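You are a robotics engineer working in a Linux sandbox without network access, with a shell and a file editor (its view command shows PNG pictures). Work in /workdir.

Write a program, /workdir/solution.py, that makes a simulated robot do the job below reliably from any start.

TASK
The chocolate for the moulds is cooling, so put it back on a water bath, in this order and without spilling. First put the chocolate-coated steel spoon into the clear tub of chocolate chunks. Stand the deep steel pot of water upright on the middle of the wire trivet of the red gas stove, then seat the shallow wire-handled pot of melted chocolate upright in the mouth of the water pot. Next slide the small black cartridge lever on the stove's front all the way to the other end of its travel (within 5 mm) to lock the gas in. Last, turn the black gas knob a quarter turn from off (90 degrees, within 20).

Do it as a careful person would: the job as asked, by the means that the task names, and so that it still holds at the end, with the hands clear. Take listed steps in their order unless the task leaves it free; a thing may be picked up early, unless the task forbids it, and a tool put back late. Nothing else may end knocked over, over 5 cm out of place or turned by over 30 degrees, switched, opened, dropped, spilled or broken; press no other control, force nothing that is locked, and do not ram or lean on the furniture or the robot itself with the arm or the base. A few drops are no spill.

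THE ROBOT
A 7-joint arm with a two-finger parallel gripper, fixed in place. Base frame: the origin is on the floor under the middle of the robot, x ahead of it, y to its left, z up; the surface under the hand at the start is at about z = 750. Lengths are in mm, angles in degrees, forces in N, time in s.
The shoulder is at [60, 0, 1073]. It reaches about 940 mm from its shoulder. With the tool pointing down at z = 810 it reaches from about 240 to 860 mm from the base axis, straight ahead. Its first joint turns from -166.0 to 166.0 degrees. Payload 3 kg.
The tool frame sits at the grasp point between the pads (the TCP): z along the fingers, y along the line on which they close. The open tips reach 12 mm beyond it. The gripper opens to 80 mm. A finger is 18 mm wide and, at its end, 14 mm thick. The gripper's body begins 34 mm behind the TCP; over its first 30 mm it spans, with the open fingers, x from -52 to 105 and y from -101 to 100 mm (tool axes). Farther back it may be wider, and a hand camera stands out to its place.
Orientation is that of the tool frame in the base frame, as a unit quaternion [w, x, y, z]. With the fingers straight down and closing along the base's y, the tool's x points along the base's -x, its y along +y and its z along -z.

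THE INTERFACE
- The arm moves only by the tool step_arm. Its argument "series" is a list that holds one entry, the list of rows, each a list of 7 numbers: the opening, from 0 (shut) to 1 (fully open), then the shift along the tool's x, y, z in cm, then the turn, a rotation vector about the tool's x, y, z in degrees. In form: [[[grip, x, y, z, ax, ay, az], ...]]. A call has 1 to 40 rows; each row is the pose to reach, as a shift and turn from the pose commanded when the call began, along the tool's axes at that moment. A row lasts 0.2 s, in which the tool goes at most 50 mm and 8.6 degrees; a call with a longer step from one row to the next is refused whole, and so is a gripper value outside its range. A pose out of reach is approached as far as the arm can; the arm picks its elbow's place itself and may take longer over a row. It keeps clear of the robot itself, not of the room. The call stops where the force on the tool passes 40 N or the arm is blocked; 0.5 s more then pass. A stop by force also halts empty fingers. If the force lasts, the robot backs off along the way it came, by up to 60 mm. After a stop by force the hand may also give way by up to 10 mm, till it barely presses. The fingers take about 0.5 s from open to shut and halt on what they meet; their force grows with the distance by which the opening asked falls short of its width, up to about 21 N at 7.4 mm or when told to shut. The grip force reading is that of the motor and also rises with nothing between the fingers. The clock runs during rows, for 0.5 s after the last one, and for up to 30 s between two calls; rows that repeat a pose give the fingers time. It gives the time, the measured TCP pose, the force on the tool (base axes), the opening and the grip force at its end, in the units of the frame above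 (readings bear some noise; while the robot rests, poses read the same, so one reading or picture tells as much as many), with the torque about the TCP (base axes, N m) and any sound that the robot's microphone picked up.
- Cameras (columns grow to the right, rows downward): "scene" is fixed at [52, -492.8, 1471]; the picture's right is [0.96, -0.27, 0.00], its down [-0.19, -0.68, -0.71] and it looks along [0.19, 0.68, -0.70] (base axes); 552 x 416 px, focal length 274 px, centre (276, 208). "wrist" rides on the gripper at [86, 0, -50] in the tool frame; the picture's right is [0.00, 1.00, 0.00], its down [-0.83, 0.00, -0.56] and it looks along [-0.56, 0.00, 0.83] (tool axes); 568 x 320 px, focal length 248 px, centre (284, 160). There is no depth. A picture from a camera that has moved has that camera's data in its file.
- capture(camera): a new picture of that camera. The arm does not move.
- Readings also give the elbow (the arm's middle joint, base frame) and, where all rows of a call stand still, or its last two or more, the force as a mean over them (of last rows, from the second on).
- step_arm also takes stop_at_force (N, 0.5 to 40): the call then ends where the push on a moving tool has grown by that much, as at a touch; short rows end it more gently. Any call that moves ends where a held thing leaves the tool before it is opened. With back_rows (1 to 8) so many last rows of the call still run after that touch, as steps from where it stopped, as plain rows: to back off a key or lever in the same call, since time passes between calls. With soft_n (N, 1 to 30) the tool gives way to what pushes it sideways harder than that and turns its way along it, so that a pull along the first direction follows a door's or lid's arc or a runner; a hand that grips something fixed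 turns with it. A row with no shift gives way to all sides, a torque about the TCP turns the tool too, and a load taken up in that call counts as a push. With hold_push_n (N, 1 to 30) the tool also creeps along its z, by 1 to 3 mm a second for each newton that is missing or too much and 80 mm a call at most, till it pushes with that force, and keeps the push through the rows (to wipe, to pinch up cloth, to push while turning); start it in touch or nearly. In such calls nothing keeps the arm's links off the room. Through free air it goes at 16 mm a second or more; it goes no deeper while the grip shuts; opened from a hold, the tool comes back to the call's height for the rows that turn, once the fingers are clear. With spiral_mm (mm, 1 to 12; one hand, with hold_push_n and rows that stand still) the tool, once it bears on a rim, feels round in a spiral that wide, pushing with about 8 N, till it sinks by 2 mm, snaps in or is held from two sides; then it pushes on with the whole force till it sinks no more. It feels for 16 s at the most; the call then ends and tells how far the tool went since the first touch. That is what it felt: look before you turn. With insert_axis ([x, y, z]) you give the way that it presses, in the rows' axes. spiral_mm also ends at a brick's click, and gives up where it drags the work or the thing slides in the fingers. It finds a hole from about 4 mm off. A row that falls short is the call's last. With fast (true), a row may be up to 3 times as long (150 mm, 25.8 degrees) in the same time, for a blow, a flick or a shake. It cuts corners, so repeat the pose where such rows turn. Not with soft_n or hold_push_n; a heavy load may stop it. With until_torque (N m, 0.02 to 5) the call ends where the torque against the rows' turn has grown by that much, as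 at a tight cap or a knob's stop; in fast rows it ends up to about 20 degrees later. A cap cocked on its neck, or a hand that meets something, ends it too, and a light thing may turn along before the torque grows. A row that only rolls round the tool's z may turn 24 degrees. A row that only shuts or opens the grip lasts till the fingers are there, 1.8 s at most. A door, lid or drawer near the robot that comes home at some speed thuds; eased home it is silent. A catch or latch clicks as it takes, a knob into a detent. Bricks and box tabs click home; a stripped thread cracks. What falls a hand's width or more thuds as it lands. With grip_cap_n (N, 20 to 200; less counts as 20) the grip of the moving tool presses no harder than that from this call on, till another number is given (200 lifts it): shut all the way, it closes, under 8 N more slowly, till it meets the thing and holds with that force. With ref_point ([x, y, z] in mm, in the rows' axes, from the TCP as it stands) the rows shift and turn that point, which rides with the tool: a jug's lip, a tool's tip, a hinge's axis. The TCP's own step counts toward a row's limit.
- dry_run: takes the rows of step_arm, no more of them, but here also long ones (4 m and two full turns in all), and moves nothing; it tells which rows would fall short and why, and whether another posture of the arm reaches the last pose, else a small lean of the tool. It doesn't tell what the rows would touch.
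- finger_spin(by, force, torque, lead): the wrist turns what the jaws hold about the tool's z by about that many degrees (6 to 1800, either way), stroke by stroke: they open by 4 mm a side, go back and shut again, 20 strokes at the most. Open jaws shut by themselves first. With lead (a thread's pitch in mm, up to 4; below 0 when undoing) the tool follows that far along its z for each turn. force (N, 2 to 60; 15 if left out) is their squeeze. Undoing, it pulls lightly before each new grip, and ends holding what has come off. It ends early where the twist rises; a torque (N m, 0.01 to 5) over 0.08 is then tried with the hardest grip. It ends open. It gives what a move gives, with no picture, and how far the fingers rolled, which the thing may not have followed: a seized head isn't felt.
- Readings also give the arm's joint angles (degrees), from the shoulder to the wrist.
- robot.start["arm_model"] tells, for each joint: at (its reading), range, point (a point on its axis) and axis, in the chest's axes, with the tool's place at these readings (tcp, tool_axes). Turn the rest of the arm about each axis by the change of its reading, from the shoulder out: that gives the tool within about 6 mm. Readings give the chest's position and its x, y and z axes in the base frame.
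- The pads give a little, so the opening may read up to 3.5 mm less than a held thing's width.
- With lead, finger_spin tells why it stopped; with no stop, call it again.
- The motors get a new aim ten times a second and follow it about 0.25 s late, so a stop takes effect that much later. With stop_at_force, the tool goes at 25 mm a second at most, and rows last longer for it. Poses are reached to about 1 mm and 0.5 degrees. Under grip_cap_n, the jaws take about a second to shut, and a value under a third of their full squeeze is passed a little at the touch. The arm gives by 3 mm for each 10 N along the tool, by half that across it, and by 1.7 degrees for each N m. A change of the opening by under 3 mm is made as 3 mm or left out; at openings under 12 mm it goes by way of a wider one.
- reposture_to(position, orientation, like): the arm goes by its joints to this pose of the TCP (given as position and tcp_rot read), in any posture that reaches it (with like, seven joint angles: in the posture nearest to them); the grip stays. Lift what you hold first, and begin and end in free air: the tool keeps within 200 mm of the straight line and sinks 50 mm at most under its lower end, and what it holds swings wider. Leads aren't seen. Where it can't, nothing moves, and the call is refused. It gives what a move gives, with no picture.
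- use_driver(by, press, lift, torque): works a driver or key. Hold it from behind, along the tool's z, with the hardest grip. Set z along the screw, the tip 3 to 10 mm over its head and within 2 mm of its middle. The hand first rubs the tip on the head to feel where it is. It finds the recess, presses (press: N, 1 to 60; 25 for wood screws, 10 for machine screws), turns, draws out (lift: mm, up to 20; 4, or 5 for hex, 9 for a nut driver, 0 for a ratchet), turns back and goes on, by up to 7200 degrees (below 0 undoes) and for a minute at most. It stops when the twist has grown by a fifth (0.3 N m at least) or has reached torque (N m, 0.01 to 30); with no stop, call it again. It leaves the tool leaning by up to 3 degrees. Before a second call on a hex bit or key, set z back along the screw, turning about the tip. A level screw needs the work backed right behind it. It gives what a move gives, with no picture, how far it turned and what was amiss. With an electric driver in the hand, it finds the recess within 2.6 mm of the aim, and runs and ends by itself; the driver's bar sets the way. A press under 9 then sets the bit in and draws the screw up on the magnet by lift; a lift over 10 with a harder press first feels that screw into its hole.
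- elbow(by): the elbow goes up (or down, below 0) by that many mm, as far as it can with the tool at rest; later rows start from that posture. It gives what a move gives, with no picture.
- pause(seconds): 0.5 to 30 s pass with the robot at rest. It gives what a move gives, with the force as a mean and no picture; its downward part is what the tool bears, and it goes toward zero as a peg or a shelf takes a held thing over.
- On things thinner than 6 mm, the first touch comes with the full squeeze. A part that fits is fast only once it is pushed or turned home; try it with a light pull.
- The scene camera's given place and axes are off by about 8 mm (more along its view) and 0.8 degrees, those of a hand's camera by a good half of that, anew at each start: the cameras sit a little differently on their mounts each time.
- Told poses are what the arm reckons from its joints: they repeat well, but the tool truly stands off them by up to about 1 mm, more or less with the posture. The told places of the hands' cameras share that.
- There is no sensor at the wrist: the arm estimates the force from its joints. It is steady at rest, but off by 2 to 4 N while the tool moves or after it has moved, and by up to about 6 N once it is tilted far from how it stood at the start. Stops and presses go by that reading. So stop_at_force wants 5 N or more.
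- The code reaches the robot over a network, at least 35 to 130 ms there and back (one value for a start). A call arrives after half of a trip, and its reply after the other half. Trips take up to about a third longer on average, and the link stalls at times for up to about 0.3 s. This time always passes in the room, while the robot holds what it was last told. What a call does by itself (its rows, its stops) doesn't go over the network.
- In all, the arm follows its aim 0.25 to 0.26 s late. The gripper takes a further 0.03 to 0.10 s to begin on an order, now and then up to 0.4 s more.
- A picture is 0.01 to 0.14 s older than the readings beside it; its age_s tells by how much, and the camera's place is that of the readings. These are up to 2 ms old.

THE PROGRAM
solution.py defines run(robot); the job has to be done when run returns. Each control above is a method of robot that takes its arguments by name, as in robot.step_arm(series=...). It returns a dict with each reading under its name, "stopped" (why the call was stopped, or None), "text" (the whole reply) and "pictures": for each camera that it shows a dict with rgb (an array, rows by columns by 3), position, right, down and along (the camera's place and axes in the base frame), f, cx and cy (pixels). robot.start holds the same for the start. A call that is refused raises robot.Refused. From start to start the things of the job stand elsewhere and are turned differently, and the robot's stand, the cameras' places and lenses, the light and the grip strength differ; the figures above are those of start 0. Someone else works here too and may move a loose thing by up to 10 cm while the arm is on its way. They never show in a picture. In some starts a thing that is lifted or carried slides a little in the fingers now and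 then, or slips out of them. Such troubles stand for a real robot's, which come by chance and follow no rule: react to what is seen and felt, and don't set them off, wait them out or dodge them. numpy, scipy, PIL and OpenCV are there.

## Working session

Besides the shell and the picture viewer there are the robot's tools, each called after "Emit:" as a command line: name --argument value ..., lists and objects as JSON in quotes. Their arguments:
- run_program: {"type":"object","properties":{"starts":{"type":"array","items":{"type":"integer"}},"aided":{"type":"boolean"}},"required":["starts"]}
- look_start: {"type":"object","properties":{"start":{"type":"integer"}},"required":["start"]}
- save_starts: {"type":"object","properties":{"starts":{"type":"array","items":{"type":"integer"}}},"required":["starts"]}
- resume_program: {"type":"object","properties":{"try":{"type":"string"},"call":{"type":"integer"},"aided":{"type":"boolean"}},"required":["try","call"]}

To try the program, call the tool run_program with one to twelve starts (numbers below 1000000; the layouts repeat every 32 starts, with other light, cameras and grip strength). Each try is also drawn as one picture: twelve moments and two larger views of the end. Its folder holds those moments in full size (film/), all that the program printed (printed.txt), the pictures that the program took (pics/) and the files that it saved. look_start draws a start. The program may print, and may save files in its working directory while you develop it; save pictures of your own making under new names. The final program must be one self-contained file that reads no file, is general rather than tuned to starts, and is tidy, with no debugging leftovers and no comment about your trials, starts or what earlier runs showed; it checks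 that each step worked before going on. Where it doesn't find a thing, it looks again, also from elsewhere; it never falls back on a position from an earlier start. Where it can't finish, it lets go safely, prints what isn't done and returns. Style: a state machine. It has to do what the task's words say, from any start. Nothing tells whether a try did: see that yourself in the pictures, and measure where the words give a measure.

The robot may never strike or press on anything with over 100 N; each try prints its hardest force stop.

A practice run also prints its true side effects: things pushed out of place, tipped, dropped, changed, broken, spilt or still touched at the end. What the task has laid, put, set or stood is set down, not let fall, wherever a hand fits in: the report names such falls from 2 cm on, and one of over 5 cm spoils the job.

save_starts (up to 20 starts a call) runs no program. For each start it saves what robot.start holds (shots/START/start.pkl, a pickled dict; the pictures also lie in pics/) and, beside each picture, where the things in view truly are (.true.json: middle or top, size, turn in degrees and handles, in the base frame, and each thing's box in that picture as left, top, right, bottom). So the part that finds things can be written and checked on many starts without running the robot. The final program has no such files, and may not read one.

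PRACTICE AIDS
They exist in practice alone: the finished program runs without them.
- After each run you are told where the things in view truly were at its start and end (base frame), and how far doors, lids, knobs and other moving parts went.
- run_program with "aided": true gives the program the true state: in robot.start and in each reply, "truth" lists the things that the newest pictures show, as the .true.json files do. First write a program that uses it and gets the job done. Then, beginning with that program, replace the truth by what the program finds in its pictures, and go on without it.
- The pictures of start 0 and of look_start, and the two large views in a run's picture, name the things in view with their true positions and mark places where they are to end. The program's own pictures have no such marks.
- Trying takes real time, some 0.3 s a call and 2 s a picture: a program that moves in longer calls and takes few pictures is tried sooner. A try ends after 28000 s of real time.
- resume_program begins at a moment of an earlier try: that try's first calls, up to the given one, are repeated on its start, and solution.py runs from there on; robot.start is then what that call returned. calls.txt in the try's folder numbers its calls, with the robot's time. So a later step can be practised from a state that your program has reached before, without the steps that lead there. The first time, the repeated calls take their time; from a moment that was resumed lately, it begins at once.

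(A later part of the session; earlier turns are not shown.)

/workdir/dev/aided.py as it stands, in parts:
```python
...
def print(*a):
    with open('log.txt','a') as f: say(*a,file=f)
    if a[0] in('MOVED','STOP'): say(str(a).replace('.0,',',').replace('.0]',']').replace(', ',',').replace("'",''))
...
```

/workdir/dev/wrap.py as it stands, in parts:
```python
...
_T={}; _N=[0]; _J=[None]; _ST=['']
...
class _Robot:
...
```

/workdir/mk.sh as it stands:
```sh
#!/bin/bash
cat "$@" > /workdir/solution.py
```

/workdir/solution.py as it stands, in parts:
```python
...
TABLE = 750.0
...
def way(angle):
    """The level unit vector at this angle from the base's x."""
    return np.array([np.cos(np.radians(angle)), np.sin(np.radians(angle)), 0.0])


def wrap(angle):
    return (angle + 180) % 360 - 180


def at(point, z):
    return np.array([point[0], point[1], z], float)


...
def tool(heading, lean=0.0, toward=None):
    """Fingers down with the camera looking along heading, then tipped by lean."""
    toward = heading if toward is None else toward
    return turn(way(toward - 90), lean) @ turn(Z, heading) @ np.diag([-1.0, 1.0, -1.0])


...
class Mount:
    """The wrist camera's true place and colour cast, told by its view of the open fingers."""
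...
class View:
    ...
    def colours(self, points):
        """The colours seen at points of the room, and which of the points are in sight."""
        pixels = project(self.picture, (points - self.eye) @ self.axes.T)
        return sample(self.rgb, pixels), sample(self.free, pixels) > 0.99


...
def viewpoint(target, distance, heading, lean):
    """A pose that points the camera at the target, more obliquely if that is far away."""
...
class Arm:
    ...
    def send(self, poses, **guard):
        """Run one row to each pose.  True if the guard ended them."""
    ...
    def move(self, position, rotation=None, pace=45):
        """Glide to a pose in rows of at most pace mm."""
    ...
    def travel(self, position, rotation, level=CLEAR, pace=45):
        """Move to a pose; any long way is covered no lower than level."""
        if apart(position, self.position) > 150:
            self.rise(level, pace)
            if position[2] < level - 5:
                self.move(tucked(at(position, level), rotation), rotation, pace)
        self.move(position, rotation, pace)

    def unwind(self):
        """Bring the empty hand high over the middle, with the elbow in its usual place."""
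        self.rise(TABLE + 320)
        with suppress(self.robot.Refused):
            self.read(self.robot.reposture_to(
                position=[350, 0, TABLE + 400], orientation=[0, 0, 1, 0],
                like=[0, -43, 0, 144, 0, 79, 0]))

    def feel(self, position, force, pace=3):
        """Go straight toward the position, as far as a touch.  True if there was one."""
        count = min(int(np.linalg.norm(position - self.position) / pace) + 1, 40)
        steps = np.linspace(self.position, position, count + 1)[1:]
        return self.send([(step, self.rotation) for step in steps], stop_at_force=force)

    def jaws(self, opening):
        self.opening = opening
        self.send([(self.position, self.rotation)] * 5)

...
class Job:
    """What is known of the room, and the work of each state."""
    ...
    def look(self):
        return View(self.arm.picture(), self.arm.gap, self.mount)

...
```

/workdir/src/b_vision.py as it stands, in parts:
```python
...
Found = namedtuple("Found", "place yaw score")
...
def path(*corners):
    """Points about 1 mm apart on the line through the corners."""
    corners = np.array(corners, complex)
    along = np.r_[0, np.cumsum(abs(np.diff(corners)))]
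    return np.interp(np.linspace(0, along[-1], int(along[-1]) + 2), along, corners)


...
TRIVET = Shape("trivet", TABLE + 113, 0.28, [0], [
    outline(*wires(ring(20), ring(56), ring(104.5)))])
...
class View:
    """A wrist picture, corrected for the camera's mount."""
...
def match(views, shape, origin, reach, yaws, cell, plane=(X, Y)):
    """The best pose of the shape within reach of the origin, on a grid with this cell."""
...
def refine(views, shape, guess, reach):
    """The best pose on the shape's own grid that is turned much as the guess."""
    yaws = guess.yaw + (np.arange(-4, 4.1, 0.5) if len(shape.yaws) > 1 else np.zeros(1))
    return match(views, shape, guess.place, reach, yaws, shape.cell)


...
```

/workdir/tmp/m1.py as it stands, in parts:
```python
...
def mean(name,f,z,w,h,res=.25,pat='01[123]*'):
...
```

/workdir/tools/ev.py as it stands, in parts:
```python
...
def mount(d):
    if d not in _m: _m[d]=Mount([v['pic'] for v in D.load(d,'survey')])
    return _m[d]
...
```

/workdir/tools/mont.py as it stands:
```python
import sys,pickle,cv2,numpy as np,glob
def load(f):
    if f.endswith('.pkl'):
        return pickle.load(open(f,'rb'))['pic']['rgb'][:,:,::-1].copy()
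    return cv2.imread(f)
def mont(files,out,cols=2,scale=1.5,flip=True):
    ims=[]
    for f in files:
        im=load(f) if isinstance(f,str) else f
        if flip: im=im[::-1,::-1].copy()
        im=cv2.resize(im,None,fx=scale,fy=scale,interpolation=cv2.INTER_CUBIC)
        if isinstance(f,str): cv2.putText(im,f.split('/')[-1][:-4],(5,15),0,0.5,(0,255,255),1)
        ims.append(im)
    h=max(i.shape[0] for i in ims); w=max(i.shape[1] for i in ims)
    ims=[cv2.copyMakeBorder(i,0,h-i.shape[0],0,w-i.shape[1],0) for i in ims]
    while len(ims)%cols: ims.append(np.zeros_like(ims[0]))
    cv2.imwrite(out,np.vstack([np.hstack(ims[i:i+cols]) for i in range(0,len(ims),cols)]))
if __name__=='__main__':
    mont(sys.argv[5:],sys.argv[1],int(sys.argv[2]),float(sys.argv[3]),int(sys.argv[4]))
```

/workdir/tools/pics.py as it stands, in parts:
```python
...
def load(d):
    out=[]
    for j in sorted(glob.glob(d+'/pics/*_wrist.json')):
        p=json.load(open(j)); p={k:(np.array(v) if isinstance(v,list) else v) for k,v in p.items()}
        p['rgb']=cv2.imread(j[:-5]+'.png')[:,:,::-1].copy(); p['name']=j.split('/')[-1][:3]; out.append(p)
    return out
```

View /workdir/tmp/m.png

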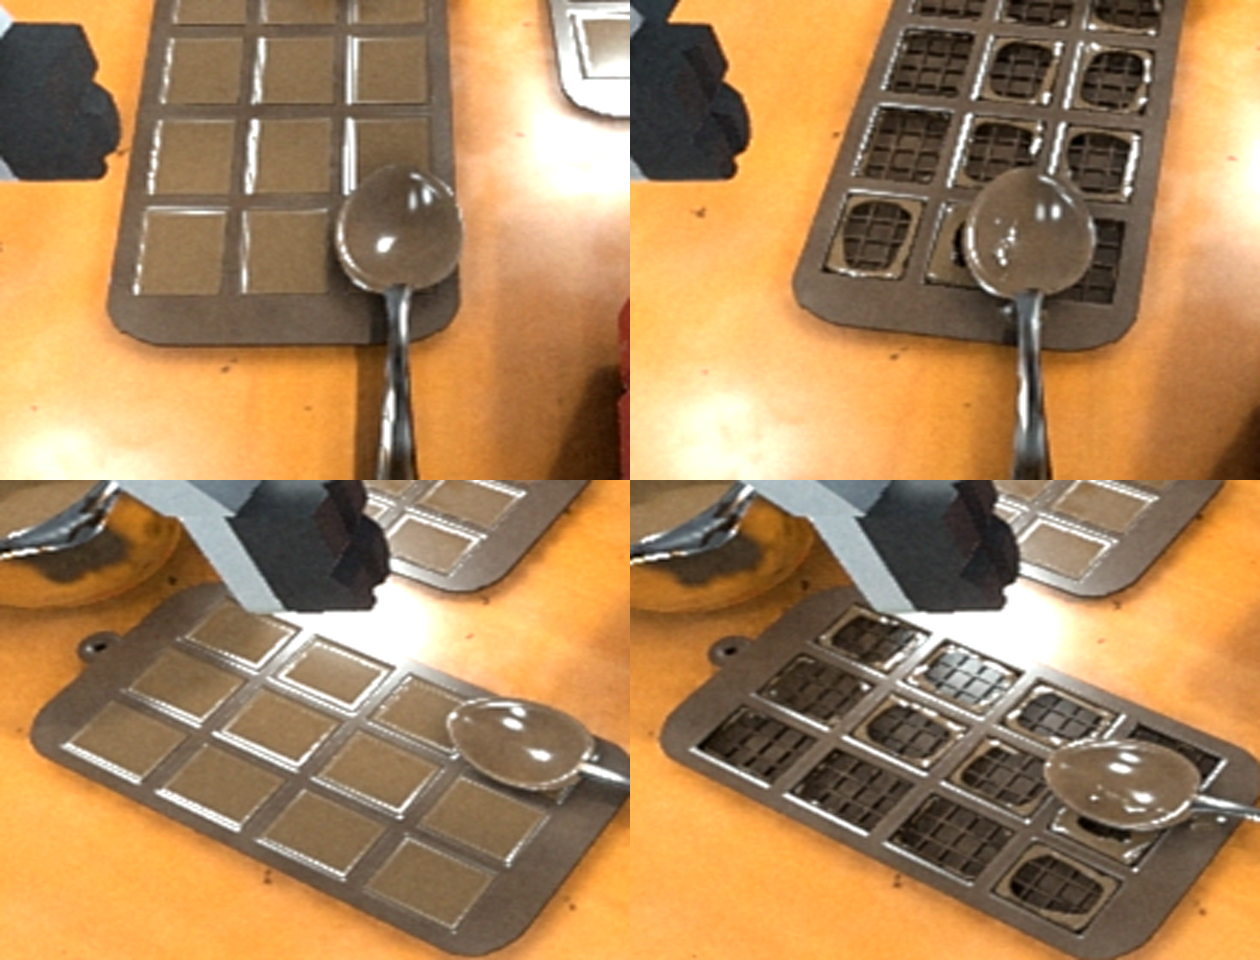

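```bash
cd /workdir && cat > dev/e8.py <<'E'

def mould_state(job):
    t=[x for x in job.arm.robot.last.get('truth',[]) if x['name']=='filled mould']
    v=job.look(); tr=_T['stove trivet']['top']
    g=np.mgrid[-30:31,-60:61].transpose(1,2,0)*1.
    pts=np.dstack([tr[0]-217-g[...,0],tr[1]+224+15-g[...,1],np.full(g.shape[:2],756.)])
    c,s=v.colours(pts); c=c[s]
    return round(float(np.median(c[:,0]-c[:,2])/np.median(c.sum(1))),3), round(float(np.median(c.mean(1))))
def run(robot):
    job=Job(_Robot(robot)); _J[0]=job; _ST[0]='take'; arm=job.arm
    job.mount=Mount([robot.start['pictures']['wrist']]); job.mount.shift*=0
    arm.unwind()
    sp=lambda:(np.array(_T['dessert spoon']['centre']),_T['dessert spoon']['yaw'],_T['dessert spoon']['tilt'])
    for along,lean,cap,dz in VARIANTS:
        p,yaw,_=sp(); yaw=90+wrap(2*(yaw-90))/2; p=at(p,766)-3*way(yaw)
        arm.opening=26
        arm.travel(*viewpoint(p+90*way(yaw),205,yaw,-16)); m0=mould_state(job)
        rot=tool(yaw,lean,yaw-90); tip=12*-rot[2,2]+27*abs(rot[2,1])
        pos=at(p+along*way(yaw)-3*rot[:,2],TABLE+1.2+tip+dz)
        arm.move(pos+65*Z,rot,25); arm.move(pos+15*Z,rot,15); arm.feel(pos,8); s0=sp()
        arm.opening=0
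        if cap: arm.send([(arm.position,arm.rotation)]*8,grip_cap_n=cap)
        else: arm.jaws(0)
        s1=sp(); gap=arm.gap
        arm.move(pos+25*Z,pace=6); s2=sp(); arm.move(pos,pace=6); arm.jaws(14); arm.move(pos+65*Z,pace=15)
        print(along,lean,cap,dz,'mould before',m0,'gap',gap,*[(s[0].tolist(),s[1],s[2]) for s in (s0,s1,s2,sp())])
    p,yaw,_=sp(); arm.travel(*viewpoint(at(p,766)+90*Y,205,90,-16)); print(mould_state(job))
E
(cat src/*.py dev/wrap.py; echo "VARIANTS=[(4,24,0,0),(4,28,0,0),(-6,24,0,0),(4,24,20,0),(-20,24,0,0),(-55,28,0,0)]"; cat dev/e8.py) > solution.py
```

```text
(no output)
```

Emit:
run_program --starts '[4404]' --aided true

```text
start 4404: the program crashed; ended at 109 s after 57 calls; force stops 1, the hardest at 46 N; side effects: trivet is still touched; something was spilt; picture: runs/032_start4404/film.png
truly, at the start (base frame, mm): dessert spoon middle [628.0, 99.0, 764.0], turned -89.0 degrees; chocolate chunk tub middle [844.0, 345.0, 794.0], turned -85.0 degrees; steel water pot middle [295.0, -179.0, 797.0], turned 163.0 degrees; stove trivet top [806.0, 1.0, 865.0], turned -90.0 degrees; melting pot middle [589.0, 392.0, 784.0], turned -100.0 degrees; water bath top [300.0, -161.0, 790.0], turned -175.0 degrees; cartridge lever middle [669.0, -163.0, 818.0], slid to 0.0 (shut 0.0, open 34.0); gas knob middle [669.0, -107.0, 798.0], turned to 0.0 degrees (shut 0.0, open 170.0); chopping board middle [608.0, -75.0, 754.0], turned -93.0 degrees; wire trivet middle [812.0, 9.0, 853.0], turned -90.0 degrees; cartridge cover middle [817.0, -160.0, 832.0], turned to -0.0 degrees (shut 0.0, open 100.0); portable gas stove middle [810.0, -28.0, 806.0], turned -91.0 degrees; gas cartridge middle [824.0, -150.0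, 802.0], turned -91.0 degrees; foil wrapper middle [668.0, -327.0, 751.0], its own corners [[619.0, -319.0, 751.0], [647.0, -372.0, 751.0], [717.0, -335.0, 750.0], [689.0, -282.0, 751.0]], 100% lying open; foil wrapper middle [671.0, -333.0, 751.0], its own corners [[621.0, -337.0, 751.0], [660.0, -382.0, 751.0], [721.0, -330.0, 751.0], [681.0, -284.0, 751.0]], 100% lying open; foil wrapper middle [674.0, -335.0, 751.0], its own corners [[624.0, -333.0, 751.0], [658.0, -382.0, 751.0], [724.0, -338.0, 751.0], [690.0, -288.0, 751.0]], 100% lying open
truly, at the end (base frame, mm): dessert spoon middle [610.0, 89.0, 765.0], turned -36.0 degrees; steel water pot middle [295.0, -179.0, 797.0], turned 163.0 degrees; stove trivet top [806.0, -1.0, 870.0], turned -90.0 degrees; melting pot middle [589.0, 392.0, 784.0], turned -100.0 degrees; water bath top [300.0, -161.0, 790.0], turned -175.0 degrees; gas knob middle [669.0, -107.0, 798.0], turned to 0.0 degrees (shut 0.0, open 170.0); portable gas stove middle [810.0, -28.0, 806.0], turned -91.0 degrees; chopping board middle [608.0, -75.0, 754.0], turned -93.0 degrees; wire trivet middle [813.0, 7.0, 858.0], turned -90.0 degrees; filled mould middle [588.0, 224.0, 753.0], turned 2.0 degrees; cartridge cover middle [817.0, -160.0, 832.0], turned to -0.0 degrees (shut 0.0, open 100.0); dark chocolate pack middle [962.0, 286.0, 826.0], turned -91.0 degrees; foil wrapper middle [668.0, -327.0, 751.0], its own corners [[619.0, -319.0, 751.0], [647.0, -372.0, 751.0], [717.0, -335.0, 750.0], [689.0, -282.0, 751.0]], 100% lying open; foil wrapper middle [674.0, -335.0, 751.0], its own corners [[624.0, -333.0, 751.0], [658.0, -382.0, 751.0], [724.0, -338.0, 751.0], [690.0, -288.0, 751.0]], 100% lying open; label sheet middle [703.0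, -366.0, 750.0], its own corners [[501.0, -222.0, 750.0], [507.0, -519.0, 751.0], [905.0, -510.0, 750.0], [899.0, -214.0, 750.0]], 100% lying open
truly, parts that move: cartridge lever slides from 0 (shut) to 34 (open) mm: 0 at the start, 0 to 0 on the way, 0 at the end; gas knob turns from 0 (shut) to 170 (open) degrees: 0 at the start, 0 to 0 on the way, 0 at the end; cartridge cover turns from 0 (shut) to 100 (open) degrees: -0 at the start, -0 to -0 on the way, -0 at the end
4 24 0 0 mould before (0.168, 62) gap 2.1 ([628.0, 99.0, 764.0], -89.0, 1) ([624.0, 99.0, 768.0], -86.0, 65) ([623.0, 99.0, 791.0], -86.0, 65) ([627.0, 98.0, 764.0], -81.0, 18)
4 28 0 0 mould before (0.152, 35) gap 2.1 ([627.0, 98.0, 764.0], -81.0, 18) ([623.0, 98.0, 768.0], -78.0, 63) ([622.0, 97.0, 792.0], -77.0, 63) ([618.0, 97.0, 765.0], -77.0, 2)
-6 24 0 0 mould before (0.139, 36) gap 1.8 ([618.0, 97.0, 765.0], -77.0, 2) ([612.0, 95.0, 769.0], -72.0, 69) ([613.0, 96.0, 794.0], -72.0, 69) ([618.0, 97.0, 764.0], -61.0, 16)
4 24 20 0 mould before (0.132, 45) gap 4.2 ([618.0, 97.0, 764.0], -61.0, 16) ([617.0, 96.0, 765.0], -60.0, 26) ([613.0, 95.0, 791.0], -58.0, 64) ([616.0, 95.0, 766.0], -56.0, 17)
-20 24 0 0 mould before (0.137, 45) gap 1.8 ([614.0, 93.0, 765.0], -56.0, 0) ([610.0, 90.0, 771.0], -46.0, 65) ([610.0, 90.0, 796.0], -46.0, 65) ([610.0, 89.0, 765.0], -36.0, 0)
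Traceback (most recent call last):
  File "solution.py", line 992, in run
    arm.move(pos+65*Z,rot,25); arm.move(pos+15*Z,rot,15); arm.feel(pos,8); s0=sp()
                               ~~~~~~~~^^^^^^^^^^^^^^^^^
  File "solution.py", line 447, in move
    self.glide(position, rotation, pace)
    ~~~~~~~~~~^^^^^^^^^^^^^^^^^^^^^^^^^^
  File "solution.py", line 462, in glide
    self.send([(start + share * (position - start),
    ~~~~~~~~~^^^^^^^^^^^^^^^^^^^^^^^^^^^^^^^^^^^^^^
  File "solution.py", line 440, in send
    raise Setback(f"a move was stopped: {reply['stopped']}")
<run_path>.Setback: a move was stopped: stopped in row 2: the force on the tool passed its limit at 46 N (the readings are from after the stop); the commanded pose is now the measured one
```

```bash
cd /workdir && python3 tools/mont.py tmp/m.png 2 1.1 1 $(ls runs/032_start4404/v_*.pkl); grep -n -i -E "spil|drop|sound" runs/032_start4404/*.txt | head; tail -5 runs/032_start4404/log.txt | cut -c1-200
```

```text
  step 8  t 102.8 [536.3,143.5,888.6] f [2.3,-1,-2] gap 25.8 q [3,8,14,142,-37,25,-95]  
  pic 6
  step 12  t 106.0 [655.5,53.1,840.1] f [1.1,0.9,-0.9] gap 25.8 q [-45,37,45,128,-6,10,-148]  
  step 6  t 107.8 [661.3,50.7,809.8] f [-1.2,-0.9,33.6] gap 25.8 q [-36,39,36,128,-9,0,-146]  
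  step 4  t 108.7 [662.8,47.9,810.2] f [1.2,-1.5,0.6] gap 25.8 q [-33,38,34,128,-8,-2,-147] stopped in row 2: the force on the tool passed its limit at 46 N (the  
```

View /workdir/tmp/m.png

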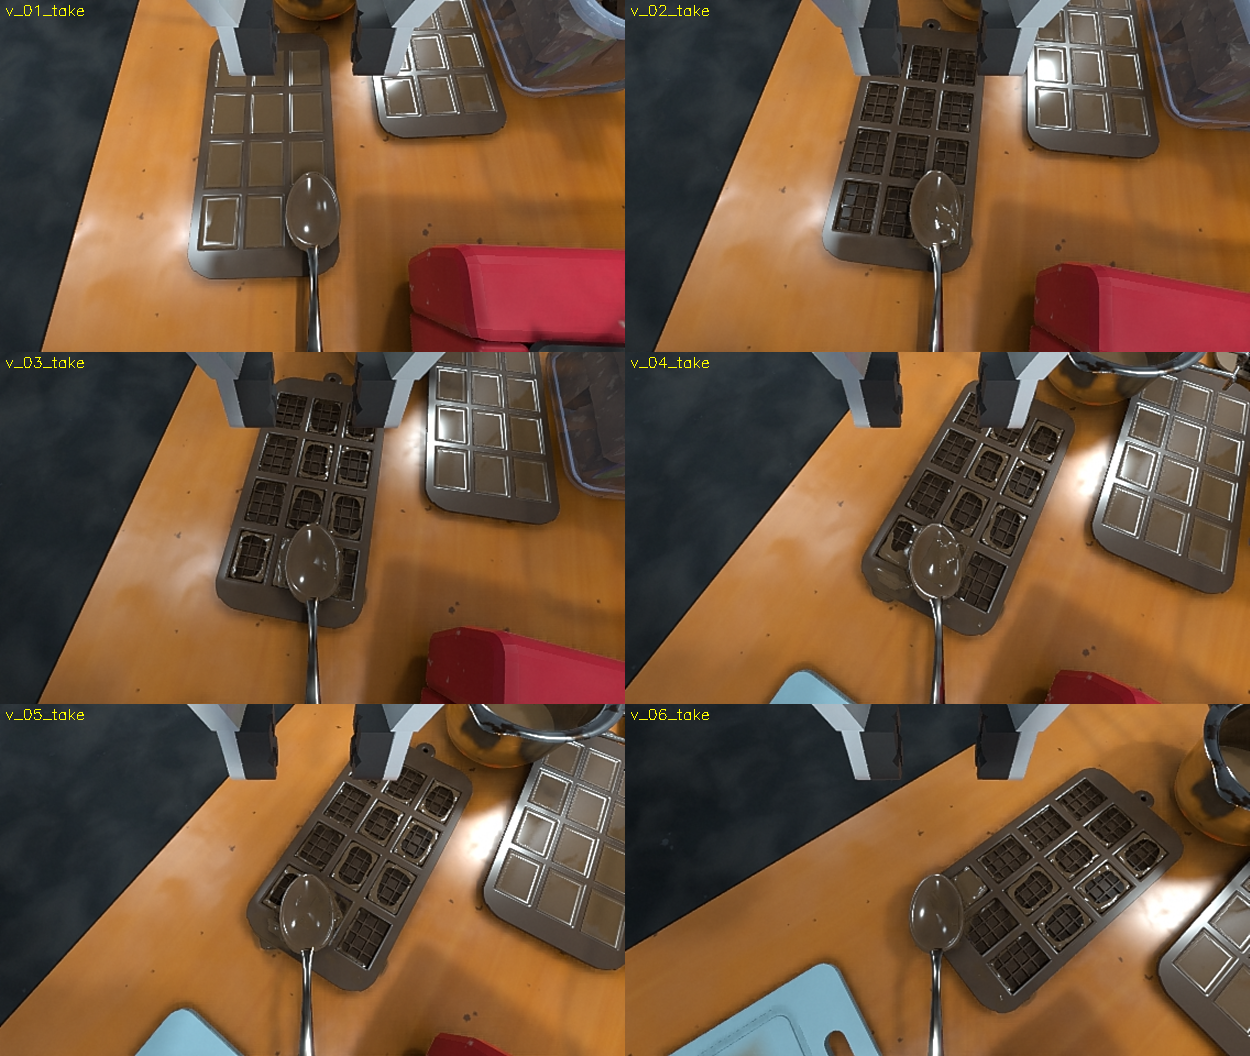

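```bash
cd /workdir && ./mk.sh src/*.py && cat > tools/spoonerr.py <<'E'
import sys,glob,re,pickle,os; sys.path[:0]=['.','tools']
import numpy as np, solution as S, pics, cv2
def mounts(d):
    m=S.Mount.__new__(S.Mount); m.__dict__=pickle.load(open(d+'/mount.pkl','rb')); return m
E_={4000,4202,4404,4505,5010,5111,5313,5414,5515,5717,5818,6222,6323}
out=[]
for d in sorted(glob.glob('runs/029_*')+glob.glob('runs/030_*')):
    P=pics.load(d); m=mounts(d); V=[S.View(p,80,m) for p in P[1:6]]
    t=S.match(V,S.TRIVET,S.at(600*S.X,S.TRIVET.height),650,[0],2.0).place
    tx,ty=806+50*round((t[0]-806)/50),1+50*round((t[1]-1)/50)
    true=np.array([tx-178,ty+98,766.])
    p=[p for p in P if p['name'] in('037','039')][-1]
    f=S.refine([S.View(p,80,m)],S.SPOON,S.Found(true,91.,0),20)
    e=f.place-true
    out.append((round(float((e+60*(S.way(f.yaw)-S.way(91)))[0]),1),d[-4:],e[:2].round(1).tolist(),f.yaw,'EMPTY' if int(d[-4:]) in E_ else 'full'))
for o in sorted(out): print(*o)
E
python3 tools/spoonerr.py
```

```text
-1.6 6323 [0.0, -2.0] 92.5 EMPTY
-1.0 4101 [-2.0, -2.0] 90.0 full
-1.0 4202 [0.0, -2.0] 92.0 EMPTY
-1.0 4303 [-2.0, -2.0] 90.0 full
-1.0 4404 [-2.0, 0.0] 90.0 EMPTY
-1.0 4505 [-2.0, -4.0] 90.0 EMPTY
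-1.0 4707 [0.0, -2.0] 92.0 full
-1.0 4808 [-2.0, 0.0] 90.0 full
-1.0 4909 [-2.0, -4.0] 90.0 full
-1.0 5111 [-2.0, -4.0] 90.0 EMPTY
-1.0 5313 [-2.0, -2.0] 90.0 EMPTY
-1.0 5414 [0.0, 0.0] 92.0 EMPTY
-1.0 5616 [-2.0, -2.0] 90.0 full
-1.0 5717 [0.0, -2.0] 92.0 EMPTY
-1.0 5818 [0.0, -2.0] 92.0 EMPTY
-0.4 5010 [-2.0, -4.0] 89.5 EMPTY
1.0 4000 [0.0, -2.0] 90.0 EMPTY
1.0 4606 [0.0, -2.0] 90.0 full
1.0 5212 [0.0, 0.0] 90.0 full
1.0 5515 [0.0, -2.0] 90.0 EMPTY
1.0 5919 [0.0, -2.0] 90.0 full
1.0 6020 [0.0, -4.0] 90.0 full
1.0 6121 [0.0, 0.0] 90.0 full
1.0 6222 [0.0, -2.0] 90.0 EMPTY
```

```bash
cd /workdir && cat > dev/e9.py <<'E'

def run(robot):
    job=Job(_Robot(robot)); _J[0]=job; _ST[0]='take'; arm=job.arm
    job.mount=Mount([robot.start['pictures']['wrist']]); job.mount.shift*=0
    arm.unwind()
    tr=np.array(_T['dessert spoon']['centre'])
    sp=lambda:((np.array(_T['dessert spoon']['centre'])-at(tr,0)).tolist(),_T['dessert spoon']['yaw'],_T['dessert spoon']['tilt'])
    along,dyaw,off,lean=VARIANTS[round(_T['steel water pot']['yaw'])]
    yaw=91; p=at(tr,766)-2*way(yaw)
    arm.opening=26
    rot=tool(yaw+dyaw,lean,yaw+dyaw-90); tip=12*-rot[2,2]+27*abs(rot[2,1])
    pos=at(p+along*way(yaw)+off*way(yaw-90)-3*rot[:,2],TABLE+1.2+tip)
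    arm.travel(pos+65*Z,rot); t=arm.feel(pos,8); s0=sp()
    arm.jaws(0); s1=sp(); gap=arm.gap
    arm.move(pos+30*Z,pace=6); s2=sp(); arm.move(pos+170*Z,pace=18); job.look()
    print((along,dyaw,off,lean),t,'gap',gap,s0,s1,s2)
E
(cat src/*.py dev/wrap.py; echo "VARIANTS={167:(-20,-12,0,28),149:(-20,-18,2,28),163:(0,-10,3,28),-157:(0,-16,3,28),-75:(-10,-14,4,28),136:(-20,-8,6,28)}"; cat dev/e9.py) > solution.py
```

```text
(no output)
```

Emit:
run_program --starts '[4000,4101,4404,4606,5010,5111]' --aided true

```text
start 4000: the program ran to its end; ended at 20 s after 8 calls; force stops 0; side effects: spoon is still touched; picture: runs/033_start4000/film.png
truly, at the start (base frame, mm): dessert spoon middle [628.0, 99.0, 764.0], turned -89.0 degrees; chocolate chunk tub middle [844.0, 346.0, 794.0], turned -84.0 degrees; steel water pot middle [349.0, -246.0, 797.0], turned 167.0 degrees; stove trivet top [806.0, 1.0, 865.0], turned -90.0 degrees; melting pot middle [588.0, 393.0, 784.0], turned -100.0 degrees; water bath top [353.0, -228.0, 790.0], turned -171.0 degrees; cartridge lever middle [669.0, -163.0, 818.0], slid to 0.0 (shut 0.0, open 34.0); gas knob middle [669.0, -107.0, 798.0], turned to 0.0 degrees (shut 0.0, open 170.0); filled mould middle [589.0, 225.0, 753.0], turned 2.0 degrees
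truly, at the end (base frame, mm): dessert spoon middle [626.0, 99.0, 941.0], turned -90.0 degrees; chocolate chunk tub middle [844.0, 346.0, 794.0], turned -84.0 degrees; steel water pot middle [349.0, -246.0, 797.0], turned 167.0 degrees; stove trivet top [806.0, 1.0, 865.0], turned -90.0 degrees; melting pot middle [588.0, 393.0, 784.0], turned -100.0 degrees; water bath top [353.0, -228.0, 790.0], turned -171.0 degrees; gas knob middle [669.0, -107.0, 798.0], turned to 0.0 degrees (shut 0.0, open 170.0); wire trivet middle [812.0, 9.0, 853.0], turned -90.0 degrees; portable gas stove middle [810.0, -27.0, 806.0], turned -91.0 degrees; filled mould middle [589.0, 225.0, 753.0], turned 2.0 degrees; chopping board middle [608.0, -75.0, 754.0], turned -93.0 degrees; cartridge cover middle [817.0, -160.0, 832.0], turned to -0.0 degrees (shut 0.0, open 100.0); filled mould middle [727.0, 334.0, 753.0], turned 4.0 degrees; chocolate slab middle [814.0, 352.0, 816.0], turned -85.0 degrees; long chocolate shard middle [864.0, 327.0, 822.0], turned -82.0 degrees; chocolate slab middle [848.0, 309.0, 766.0], turned -84.0 degrees
truly, parts that move: cartridge lever slides from 0 (shut) to 34 (open) mm: 0 at the start, 0 to 0 on the way, 0 at the end; gas knob turns from 0 (shut) to 170 (open) degrees: 0 at the start, 0 to 0 on the way, 0 at the end; cartridge cover turns from 0 (shut) to 100 (open) degrees: -0 at the start, -0 to -0 on the way, -0 at the end
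(-20, -12, 0, 28) False gap 1.8 ([0.0, 0.0, 764.0], -89.0, 1) ([-2.0, 1.0, 770.0], -90.0, 63) ([-2.0, 1.0, 801.0], -90.0, 63)

start 4101: the program ran to its end; ended at 19 s after 8 calls; force stops 0; side effects: none; picture: runs/033_start4101/film.png
truly, at the start (base frame, mm): dessert spoon middle [628.0, 99.0, 764.0], turned -89.0 degrees; chocolate chunk tub middle [844.0, 345.0, 794.0], turned -85.0 degrees; steel water pot middle [333.0, -244.0, 797.0], turned 149.0 degrees; stove trivet top [806.0, 1.0, 865.0], turned -90.0 degrees; melting pot middle [589.0, 392.0, 784.0], turned -100.0 degrees; water bath top [343.0, -228.0, 790.0], turned 171.0 degrees; cartridge lever middle [669.0, -163.0, 818.0], slid to 0.0 (shut 0.0, open 34.0); gas knob middle [669.0, -107.0, 798.0], turned to 0.0 degrees (shut 0.0, open 170.0)
truly, at the end (base frame, mm): dessert spoon middle [629.0, 99.0, 764.0], turned -88.0 degrees; chocolate chunk tub middle [844.0, 345.0, 794.0], turned -85.0 degrees; steel water pot middle [333.0, -244.0, 797.0], turned 149.0 degrees; stove trivet top [806.0, 1.0, 865.0], turned -90.0 degrees; melting pot middle [589.0, 392.0, 784.0], turned -100.0 degrees; water bath top [343.0, -228.0, 790.0], turned 171.0 degrees; cartridge lever middle [669.0, -163.0, 818.0], slid to 0.0 (shut 0.0, open 34.0); gas knob middle [669.0, -107.0, 798.0], turned to 0.0 degrees (shut 0.0, open 170.0); wire trivet middle [812.0, 9.0, 853.0], turned -90.0 degrees; portable gas stove middle [810.0, -28.0, 806.0], turned -91.0 degrees; filled mould middle [589.0, 225.0, 753.0], turned 2.0 degrees; chopping board middle [608.0, -75.0, 754.0], turned -93.0 degrees; cartridge cover middle [817.0, -160.0, 832.0], turned to -0.0 degrees (shut 0.0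, open 100.0); filled mould middle [727.0, 334.0, 753.0], turned 4.0 degrees; chocolate slab middle [814.0, 351.0, 816.0], turned -85.0 degrees; pointed chocolate chunk middle [801.0, 357.0, 834.0], turned -85.0 degrees
truly, parts that move: cartridge lever slides from 0 (shut) to 34 (open) mm: 0 at the start, 0 to 0 on the way, 0 at the end; gas knob turns from 0 (shut) to 170 (open) degrees: 0 at the start, 0 to 0 on the way, 0 at the end; cartridge cover turns from 0 (shut) to 100 (open) degrees: -0 at the start, -0 to -0 on the way, -0 at the end
(-20, -18, 2, 28) True gap 0.0 ([0.0, 0.0, 764.0], -89.0, 2) ([1.0, 0.0, 764.0], -88.0, 4) ([1.0, 0.0, 764.0], -88.0, 4)

start 4404: the program ran to its end; ended at 20 s after 8 calls; force stops 0; side effects: none; picture: runs/033_start4404/film.png
truly, at the start (base frame, mm): dessert spoon middle [628.0, 99.0, 764.0], turned -89.0 degrees; chocolate chunk tub middle [844.0, 345.0, 794.0], turned -85.0 degrees; steel water pot middle [295.0, -179.0, 797.0], turned 163.0 degrees; stove trivet top [806.0, 1.0, 865.0], turned -90.0 degrees; melting pot middle [589.0, 392.0, 784.0], turned -100.0 degrees; water bath top [300.0, -161.0, 790.0], turned -175.0 degrees; cartridge lever middle [669.0, -163.0, 818.0], slid to 0.0 (shut 0.0, open 34.0); gas knob middle [669.0, -107.0, 798.0], turned to 0.0 degrees (shut 0.0, open 170.0); chopping board middle [608.0, -75.0, 754.0], turned -93.0 degrees; wire trivet middle [812.0, 9.0, 853.0], turned -90.0 degrees; cartridge cover middle [817.0, -160.0, 832.0], turned to -0.0 degrees (shut 0.0, open 100.0); portable gas stove middle [810.0, -28.0, 806.0], turned -91.0 degrees; gas cartridge middle [824.0, -150.0, 802.0], turned -91.0 degrees; foil wrapper middle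 [668.0, -327.0, 751.0], its own corners [[619.0, -319.0, 751.0], [647.0, -372.0, 751.0], [717.0, -335.0, 750.0], [689.0, -282.0, 751.0]], 100% lying open; foil wrapper middle [671.0, -333.0, 751.0], its own corners [[621.0, -337.0, 751.0], [660.0, -382.0, 751.0], [721.0, -330.0, 751.0], [681.0, -284.0, 751.0]], 100% lying open; foil wrapper middle [674.0, -335.0, 751.0], its own corners [[624.0, -333.0, 751.0], [658.0, -382.0, 751.0], [724.0, -338.0, 751.0], [690.0, -288.0, 751.0]], 100% lying open
truly, at the end (base frame, mm): dessert spoon middle [629.0, 99.0, 764.0], turned -88.0 degrees; chocolate chunk tub middle [844.0, 345.0, 794.0], turned -85.0 degrees; steel water pot middle [295.0, -179.0, 797.0], turned 163.0 degrees; stove trivet top [806.0, 1.0, 865.0], turned -90.0 degrees; melting pot middle [589.0, 392.0, 784.0], turned -100.0 degrees; water bath top [300.0, -161.0, 790.0], turned -175.0 degrees; gas knob middle [669.0, -107.0, 798.0], turned to 0.0 degrees (shut 0.0, open 170.0); wire trivet middle [812.0, 9.0, 853.0], turned -90.0 degrees; filled mould middle [589.0, 225.0, 753.0], turned 2.0 degrees; portable gas stove middle [810.0, -28.0, 806.0], turned -91.0 degrees; chopping board middle [608.0, -75.0, 754.0], turned -93.0 degrees; filled mould middle [727.0, 334.0, 753.0], turned 4.0 degrees; chocolate slab middle [814.0, 351.0, 816.0], turned -85.0 degrees; cartridge cover middle [817.0, -160.0, 832.0], turned to -0.0 degrees (shut 0.0, open 100.0); chocolate slab middle [820.0, 344.0, 791.0], turned -85.0 degrees; long chocolate shard middle [864.0, 327.0, 822.0], turned -82.0 degrees
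truly, parts that move: cartridge lever slides from 0 (shut) to 34 (open) mm: 0 at the start, 0 to 0 on the way, 0 at the end; gas knob turns from 0 (shut) to 170 (open) degrees: 0 at the start, 0 to 0 on the way, 0 at the end; cartridge cover turns from 0 (shut) to 100 (open) degrees: -0 at the start, -0 to -0 on the way, -0 at the end
(0, -10, 3, 28) True gap 0.0 ([0.0, 0.0, 764.0], -89.0, 1) ([1.0, 0.0, 764.0], -88.0, 5) ([1.0, 0.0, 764.0], -88.0, 5)

start 4606: the program ran to its end; ended at 21 s after 8 calls; force stops 0; side effects: none; picture: runs/033_start4606/film.png
truly, at the start (base frame, mm): dessert spoon middle [628.0, 99.0, 764.0], turned -89.0 degrees; chocolate chunk tub middle [844.0, 345.0, 794.0], turned -85.0 degrees; steel water pot middle [429.0, 77.0, 797.0], turned -157.0 degrees; stove trivet top [806.0, 1.0, 865.0], turned -90.0 degrees; melting pot middle [589.0, 392.0, 784.0], turned -100.0 degrees; water bath top [422.0, 94.0, 790.0], turned -135.0 degrees; cartridge lever middle [669.0, -163.0, 818.0], slid to 0.0 (shut 0.0, open 34.0); gas knob middle [669.0, -107.0, 798.0], turned to 0.0 degrees (shut 0.0, open 170.0); filled mould middle [589.0, 225.0, 753.0], turned 2.0 degrees
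truly, at the end (base frame, mm): dessert spoon middle [629.0, 99.0, 764.0], turned -88.0 degrees; chocolate chunk tub middle [844.0, 345.0, 794.0], turned -85.0 degrees; steel water pot middle [429.0, 77.0, 797.0], turned -157.0 degrees; stove trivet top [806.0, 1.0, 865.0], turned -90.0 degrees; melting pot middle [589.0, 392.0, 784.0], turned -100.0 degrees; gas knob middle [669.0, -107.0, 798.0], turned to 0.0 degrees (shut 0.0, open 170.0); wire trivet middle [812.0, 9.0, 853.0], turned -90.0 degrees; filled mould middle [589.0, 225.0, 753.0], turned 2.0 degrees; portable gas stove middle [810.0, -28.0, 806.0], turned -91.0 degrees; chopping board middle [608.0, -75.0, 754.0], turned -93.0 degrees; filled mould middle [727.0, 334.0, 753.0], turned 4.0 degrees; chocolate slab middle [814.0, 351.0, 816.0], turned -85.0 degrees; pointed chocolate chunk middle [801.0, 357.0, 834.0], turned -85.0 degrees; cartridge cover middle [817.0, -160.0, 832.0], turned to -0.0 degrees (shut 0.0, open 100.0); chocolate slab middle [820.0, 344.0, 791.0], turned -85.0 degrees; long chocolate shard middle [864.0, 327.0, 822.0], turned -82.0 degrees
truly, parts that move: cartridge lever slides from 0 (shut) to 34 (open) mm: 0 at the start, 0 to 0 on the way, 0 at the end; gas knob turns from 0 (shut) to 170 (open) degrees: 0 at the start, 0 to 0 on the way, 0 at the end; cartridge cover turns from 0 (shut) to 100 (open) degrees: -0 at the start, -0 to -0 on the way, -0 at the end
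(0, -16, 3, 28) True gap 0.0 ([0.0, 0.0, 764.0], -89.0, 2) ([1.0, 0.0, 764.0], -88.0, 4) ([1.0, 0.0, 764.0], -88.0, 4)

start 5010: the program ran to its end; ended at 20 s after 8 calls; force stops 0; side effects: none; picture: runs/033_start5010/film.png
truly, at the start (base frame, mm): dessert spoon middle [628.0, 99.0, 764.0], turned -89.0 degrees; chocolate chunk tub middle [844.0, 346.0, 794.0], turned -84.0 degrees; steel water pot middle [352.0, -77.0, 797.0], turned -75.0 degrees; stove trivet top [806.0, 1.0, 865.0], turned -90.0 degrees; melting pot middle [588.0, 393.0, 784.0], turned -100.0 degrees; cartridge lever middle [669.0, -163.0, 818.0], slid to 0.0 (shut 0.0, open 34.0); gas knob middle [669.0, -107.0, 798.0], turned to 0.0 degrees (shut 0.0, open 170.0); wire trivet middle [812.0, 9.0, 853.0], turned -90.0 degrees; chopping board middle [608.0, -75.0, 754.0], turned -93.0 degrees; portable gas stove middle [810.0, -27.0, 806.0], turned -91.0 degrees; cartridge cover middle [817.0, -160.0, 832.0], turned to -0.0 degrees (shut 0.0, open 100.0); filled mould middle [589.0, 225.0, 753.0], turned 2.0 degrees; gas cartridge middle [824.0, -150.0, 802.0], turned -91.0 degrees
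truly, at the end (base frame, mm): dessert spoon middle [629.0, 97.0, 764.0], turned -89.0 degrees; chocolate chunk tub middle [844.0, 346.0, 794.0], turned -84.0 degrees; steel water pot middle [352.0, -77.0, 797.0], turned -75.0 degrees; stove trivet top [806.0, 1.0, 865.0], turned -90.0 degrees; melting pot middle [588.0, 393.0, 784.0], turned -100.0 degrees; wire trivet middle [812.0, 9.0, 853.0], turned -90.0 degrees; filled mould middle [589.0, 225.0, 753.0], turned 2.0 degrees; portable gas stove middle [810.0, -27.0, 806.0], turned -91.0 degrees; chopping board middle [608.0, -75.0, 754.0], turned -93.0 degrees; filled mould middle [727.0, 334.0, 753.0], turned 4.0 degrees; cartridge cover middle [817.0, -160.0, 832.0], turned to -0.0 degrees (shut 0.0, open 100.0); chocolate slab middle [814.0, 352.0, 816.0], turned -85.0 degrees; pointed chocolate chunk middle [801.0, 357.0, 834.0], turned -85.0 degrees; chocolate slab middle [820.0, 344.0, 791.0], turned -85.0 degrees; long chocolate shard middle [864.0, 327.0, 822.0], turned -82.0 degrees; chocolate slab middle [848.0, 309.0, 766.0], turned -84.0 degrees
truly, parts that move: cartridge lever slides from 0 (shut) to 34 (open) mm: 0 at the start, 0 to 0 on the way, 0 at the end; gas knob turns from 0 (shut) to 170 (open) degrees: 0 at the start, 0 to 0 on the way, 0 at the end; cartridge cover turns from 0 (shut) to 100 (open) degrees: -0 at the start, -0 to -0 on the way, -0 at the end
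(-10, -14, 4, 28) True gap 0.0 ([0.0, 0.0, 764.0], -88.0, 6) ([1.0, -2.0, 764.0], -89.0, 3) ([1.0, -2.0, 764.0], -89.0, 2)

start 5111: the program ran to its end; ended at 20 s after 8 calls; force stops 0; side effects: none; picture: runs/033_start5111/film.png
truly, at the start (base frame, mm): dessert spoon middle [628.0, 99.0, 764.0], turned -89.0 degrees; chocolate chunk tub middle [844.0, 345.0, 794.0], turned -85.0 degrees; steel water pot middle [417.0, 183.0, 797.0], turned 136.0 degrees; stove trivet top [806.0, 1.0, 865.0], turned -90.0 degrees; melting pot middle [589.0, 392.0, 784.0], turned -100.0 degrees; water bath top [430.0, 196.0, 790.0], turned 158.0 degrees; cartridge lever middle [669.0, -163.0, 818.0], slid to 0.0 (shut 0.0, open 34.0); gas knob middle [669.0, -107.0, 798.0], turned to 0.0 degrees (shut 0.0, open 170.0); chopping board middle [608.0, -75.0, 754.0], turned -93.0 degrees; foil wrapper middle [668.0, -327.0, 751.0], its own corners [[619.0, -319.0, 751.0], [647.0, -372.0, 751.0], [717.0, -335.0, 750.0], [689.0, -282.0, 751.0]], 100% lying open; foil wrapper middle [671.0, -333.0, 751.0], its own corners [[621.0, -337.0, 751.0], [660.0, -382.0, 751.0], [721.0, -330.0, 751.0], [681.0, -284.0, 751.0]], 100% lying open; foil wrapper middle [674.0, -335.0, 751.0], its own corners [[624.0, -333.0, 751.0], [658.0, -382.0, 751.0], [724.0, -338.0, 751.0], [690.0, -288.0, 751.0]], 100% lying open; cartridge cover middle [817.0, -160.0, 832.0], turned to -0.0 degrees (shut 0.0, open 100.0); label sheet middle [703.0, -366.0, 750.0], its own corners [[501.0, -222.0, 750.0], [507.0, -519.0, 751.0], [905.0, -510.0, 750.0], [899.0, -214.0, 750.0]], 100% lying open
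truly, at the end (base frame, mm): dessert spoon middle [629.0, 99.0, 764.0], turned -88.0 degrees; chocolate chunk tub middle [844.0, 345.0, 794.0], turned -85.0 degrees; steel water pot middle [417.0, 183.0, 797.0], turned 136.0 degrees; stove trivet top [806.0, 1.0, 865.0], turned -90.0 degrees; melting pot middle [589.0, 392.0, 784.0], turned -100.0 degrees; water bath top [430.0, 196.0, 790.0], turned 158.0 degrees; gas knob middle [669.0, -107.0, 798.0], turned to 0.0 degrees (shut 0.0, open 170.0); wire trivet middle [812.0, 9.0, 853.0], turned -90.0 degrees; portable gas stove middle [810.0, -28.0, 806.0], turned -91.0 degrees; filled mould middle [589.0, 225.0, 753.0], turned 2.0 degrees; chopping board middle [608.0, -75.0, 754.0], turned -93.0 degrees; filled mould middle [727.0, 334.0, 753.0], turned 4.0 degrees; chocolate slab middle [814.0, 351.0, 816.0], turned -85.0 degrees; pointed chocolate chunk middle [801.0, 357.0, 834.0], turned -85.0 degrees; long chocolate shard middle [864.0, 327.0, 822.0], turned -82.0 degrees; chocolate slab middle [848.0, 308.0, 766.0], turned -85.0 degrees
truly, parts that move: cartridge lever slides from 0 (shut) to 34 (open) mm: 0 at the start, 0 to 0 on the way, 0 at the end; gas knob turns from 0 (shut) to 170 (open) degrees: 0 at the start, 0 to 0 on the way, 0 at the end; cartridge cover turns from 0 (shut) to 100 (open) degrees: -0 at the start, -0 to -0 on the way, -0 at the end
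(-20, -8, 6, 28) True gap 0.0 ([0.0, 0.0, 764.0], -89.0, 1) ([1.0, 0.0, 764.0], -88.0, 5) ([1.0, 0.0, 764.0], -88.0, 5)
```

```bash
cd /workdir && python3 tools/mont.py tmp/m.png 2 1.1 1 $(ls runs/033_*/v_*.pkl)
```

```text
(no output)
```

View /workdir/tmp/m.png

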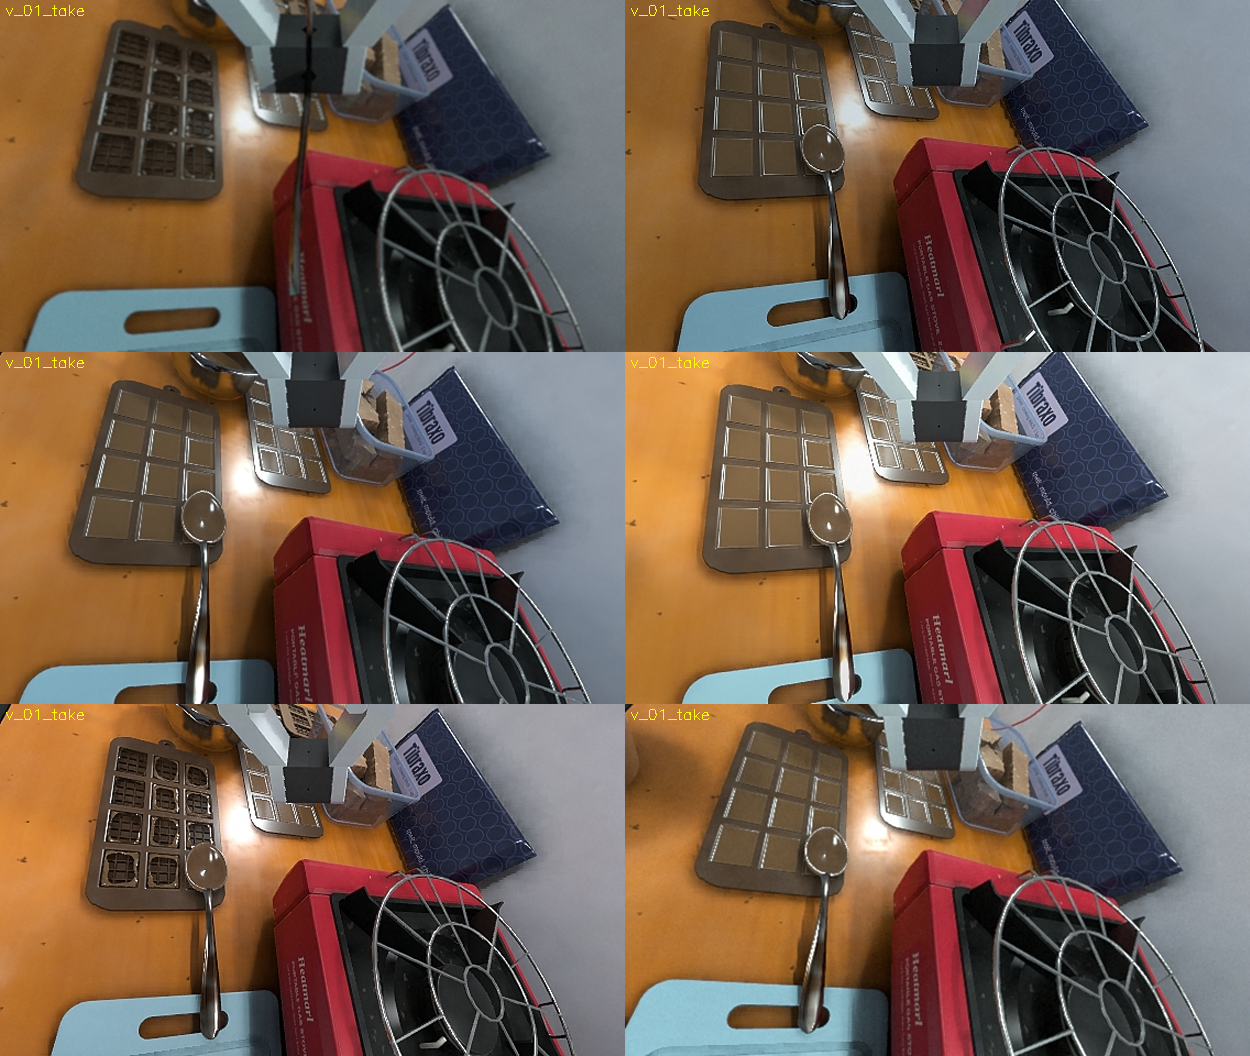

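```bash
cd /workdir && cat > dev/e9.py <<'E'

def run(robot):
    job=Job(_Robot(robot)); _J[0]=job; _ST[0]='take'; arm=job.arm
    job.mount=Mount([robot.start['pictures']['wrist']]); job.mount.shift*=0
    arm.unwind()
    tr=np.array(_T['dessert spoon']['centre'])
    sp=lambda:((np.array(_T['dessert spoon']['centre'])-at(tr,0)).tolist(),_T['dessert spoon']['yaw'],_T['dessert spoon']['tilt'])
    var=along,dyaw,off,lean,dz,rows=VARIANTS[round(_T['steel water pot']['yaw'])]
    yaw=91; p=at(tr,766)-2*way(yaw)
    arm.opening=26
    rot=tool(yaw+dyaw,lean,yaw+dyaw-90); tip=12*-rot[2,2]+27*abs(rot[2,1])
    pos=at(p+along*way(yaw)+off*way(yaw-90)-3*rot[:,2],TABLE+1.2+tip+dz)
    arm.travel(pos-65*rot[:,2],rot); t=arm.feel(pos,8); s0=sp()
    arm.opening=0; arm.send([(arm.position,arm.rotation)]*rows,grip_cap_n=20); s1=sp(); gap=arm.gap; gf=arm.robot.last['gripper_force']
    arm.move(pos+30*Z,pace=6); s2=sp(); arm.move(pos+170*Z,pace=18); job.look()
    print(var,t,'gap',gap,gf,arm.gap,s0,s1,s2)
E
(cat src/*.py dev/wrap.py; echo "VARIANTS={167:(4,0,0,28,0,8),149:(4,0,0,24,0,8),163:(4,0,0,28,0,4),-157:(4,-6,2,24,2,8),-75:(10,0,0,24,7,8),136:(-20,0,0,28,0,4)}"; cat dev/e9.py) > solution.py
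```

```text
(no output)
```

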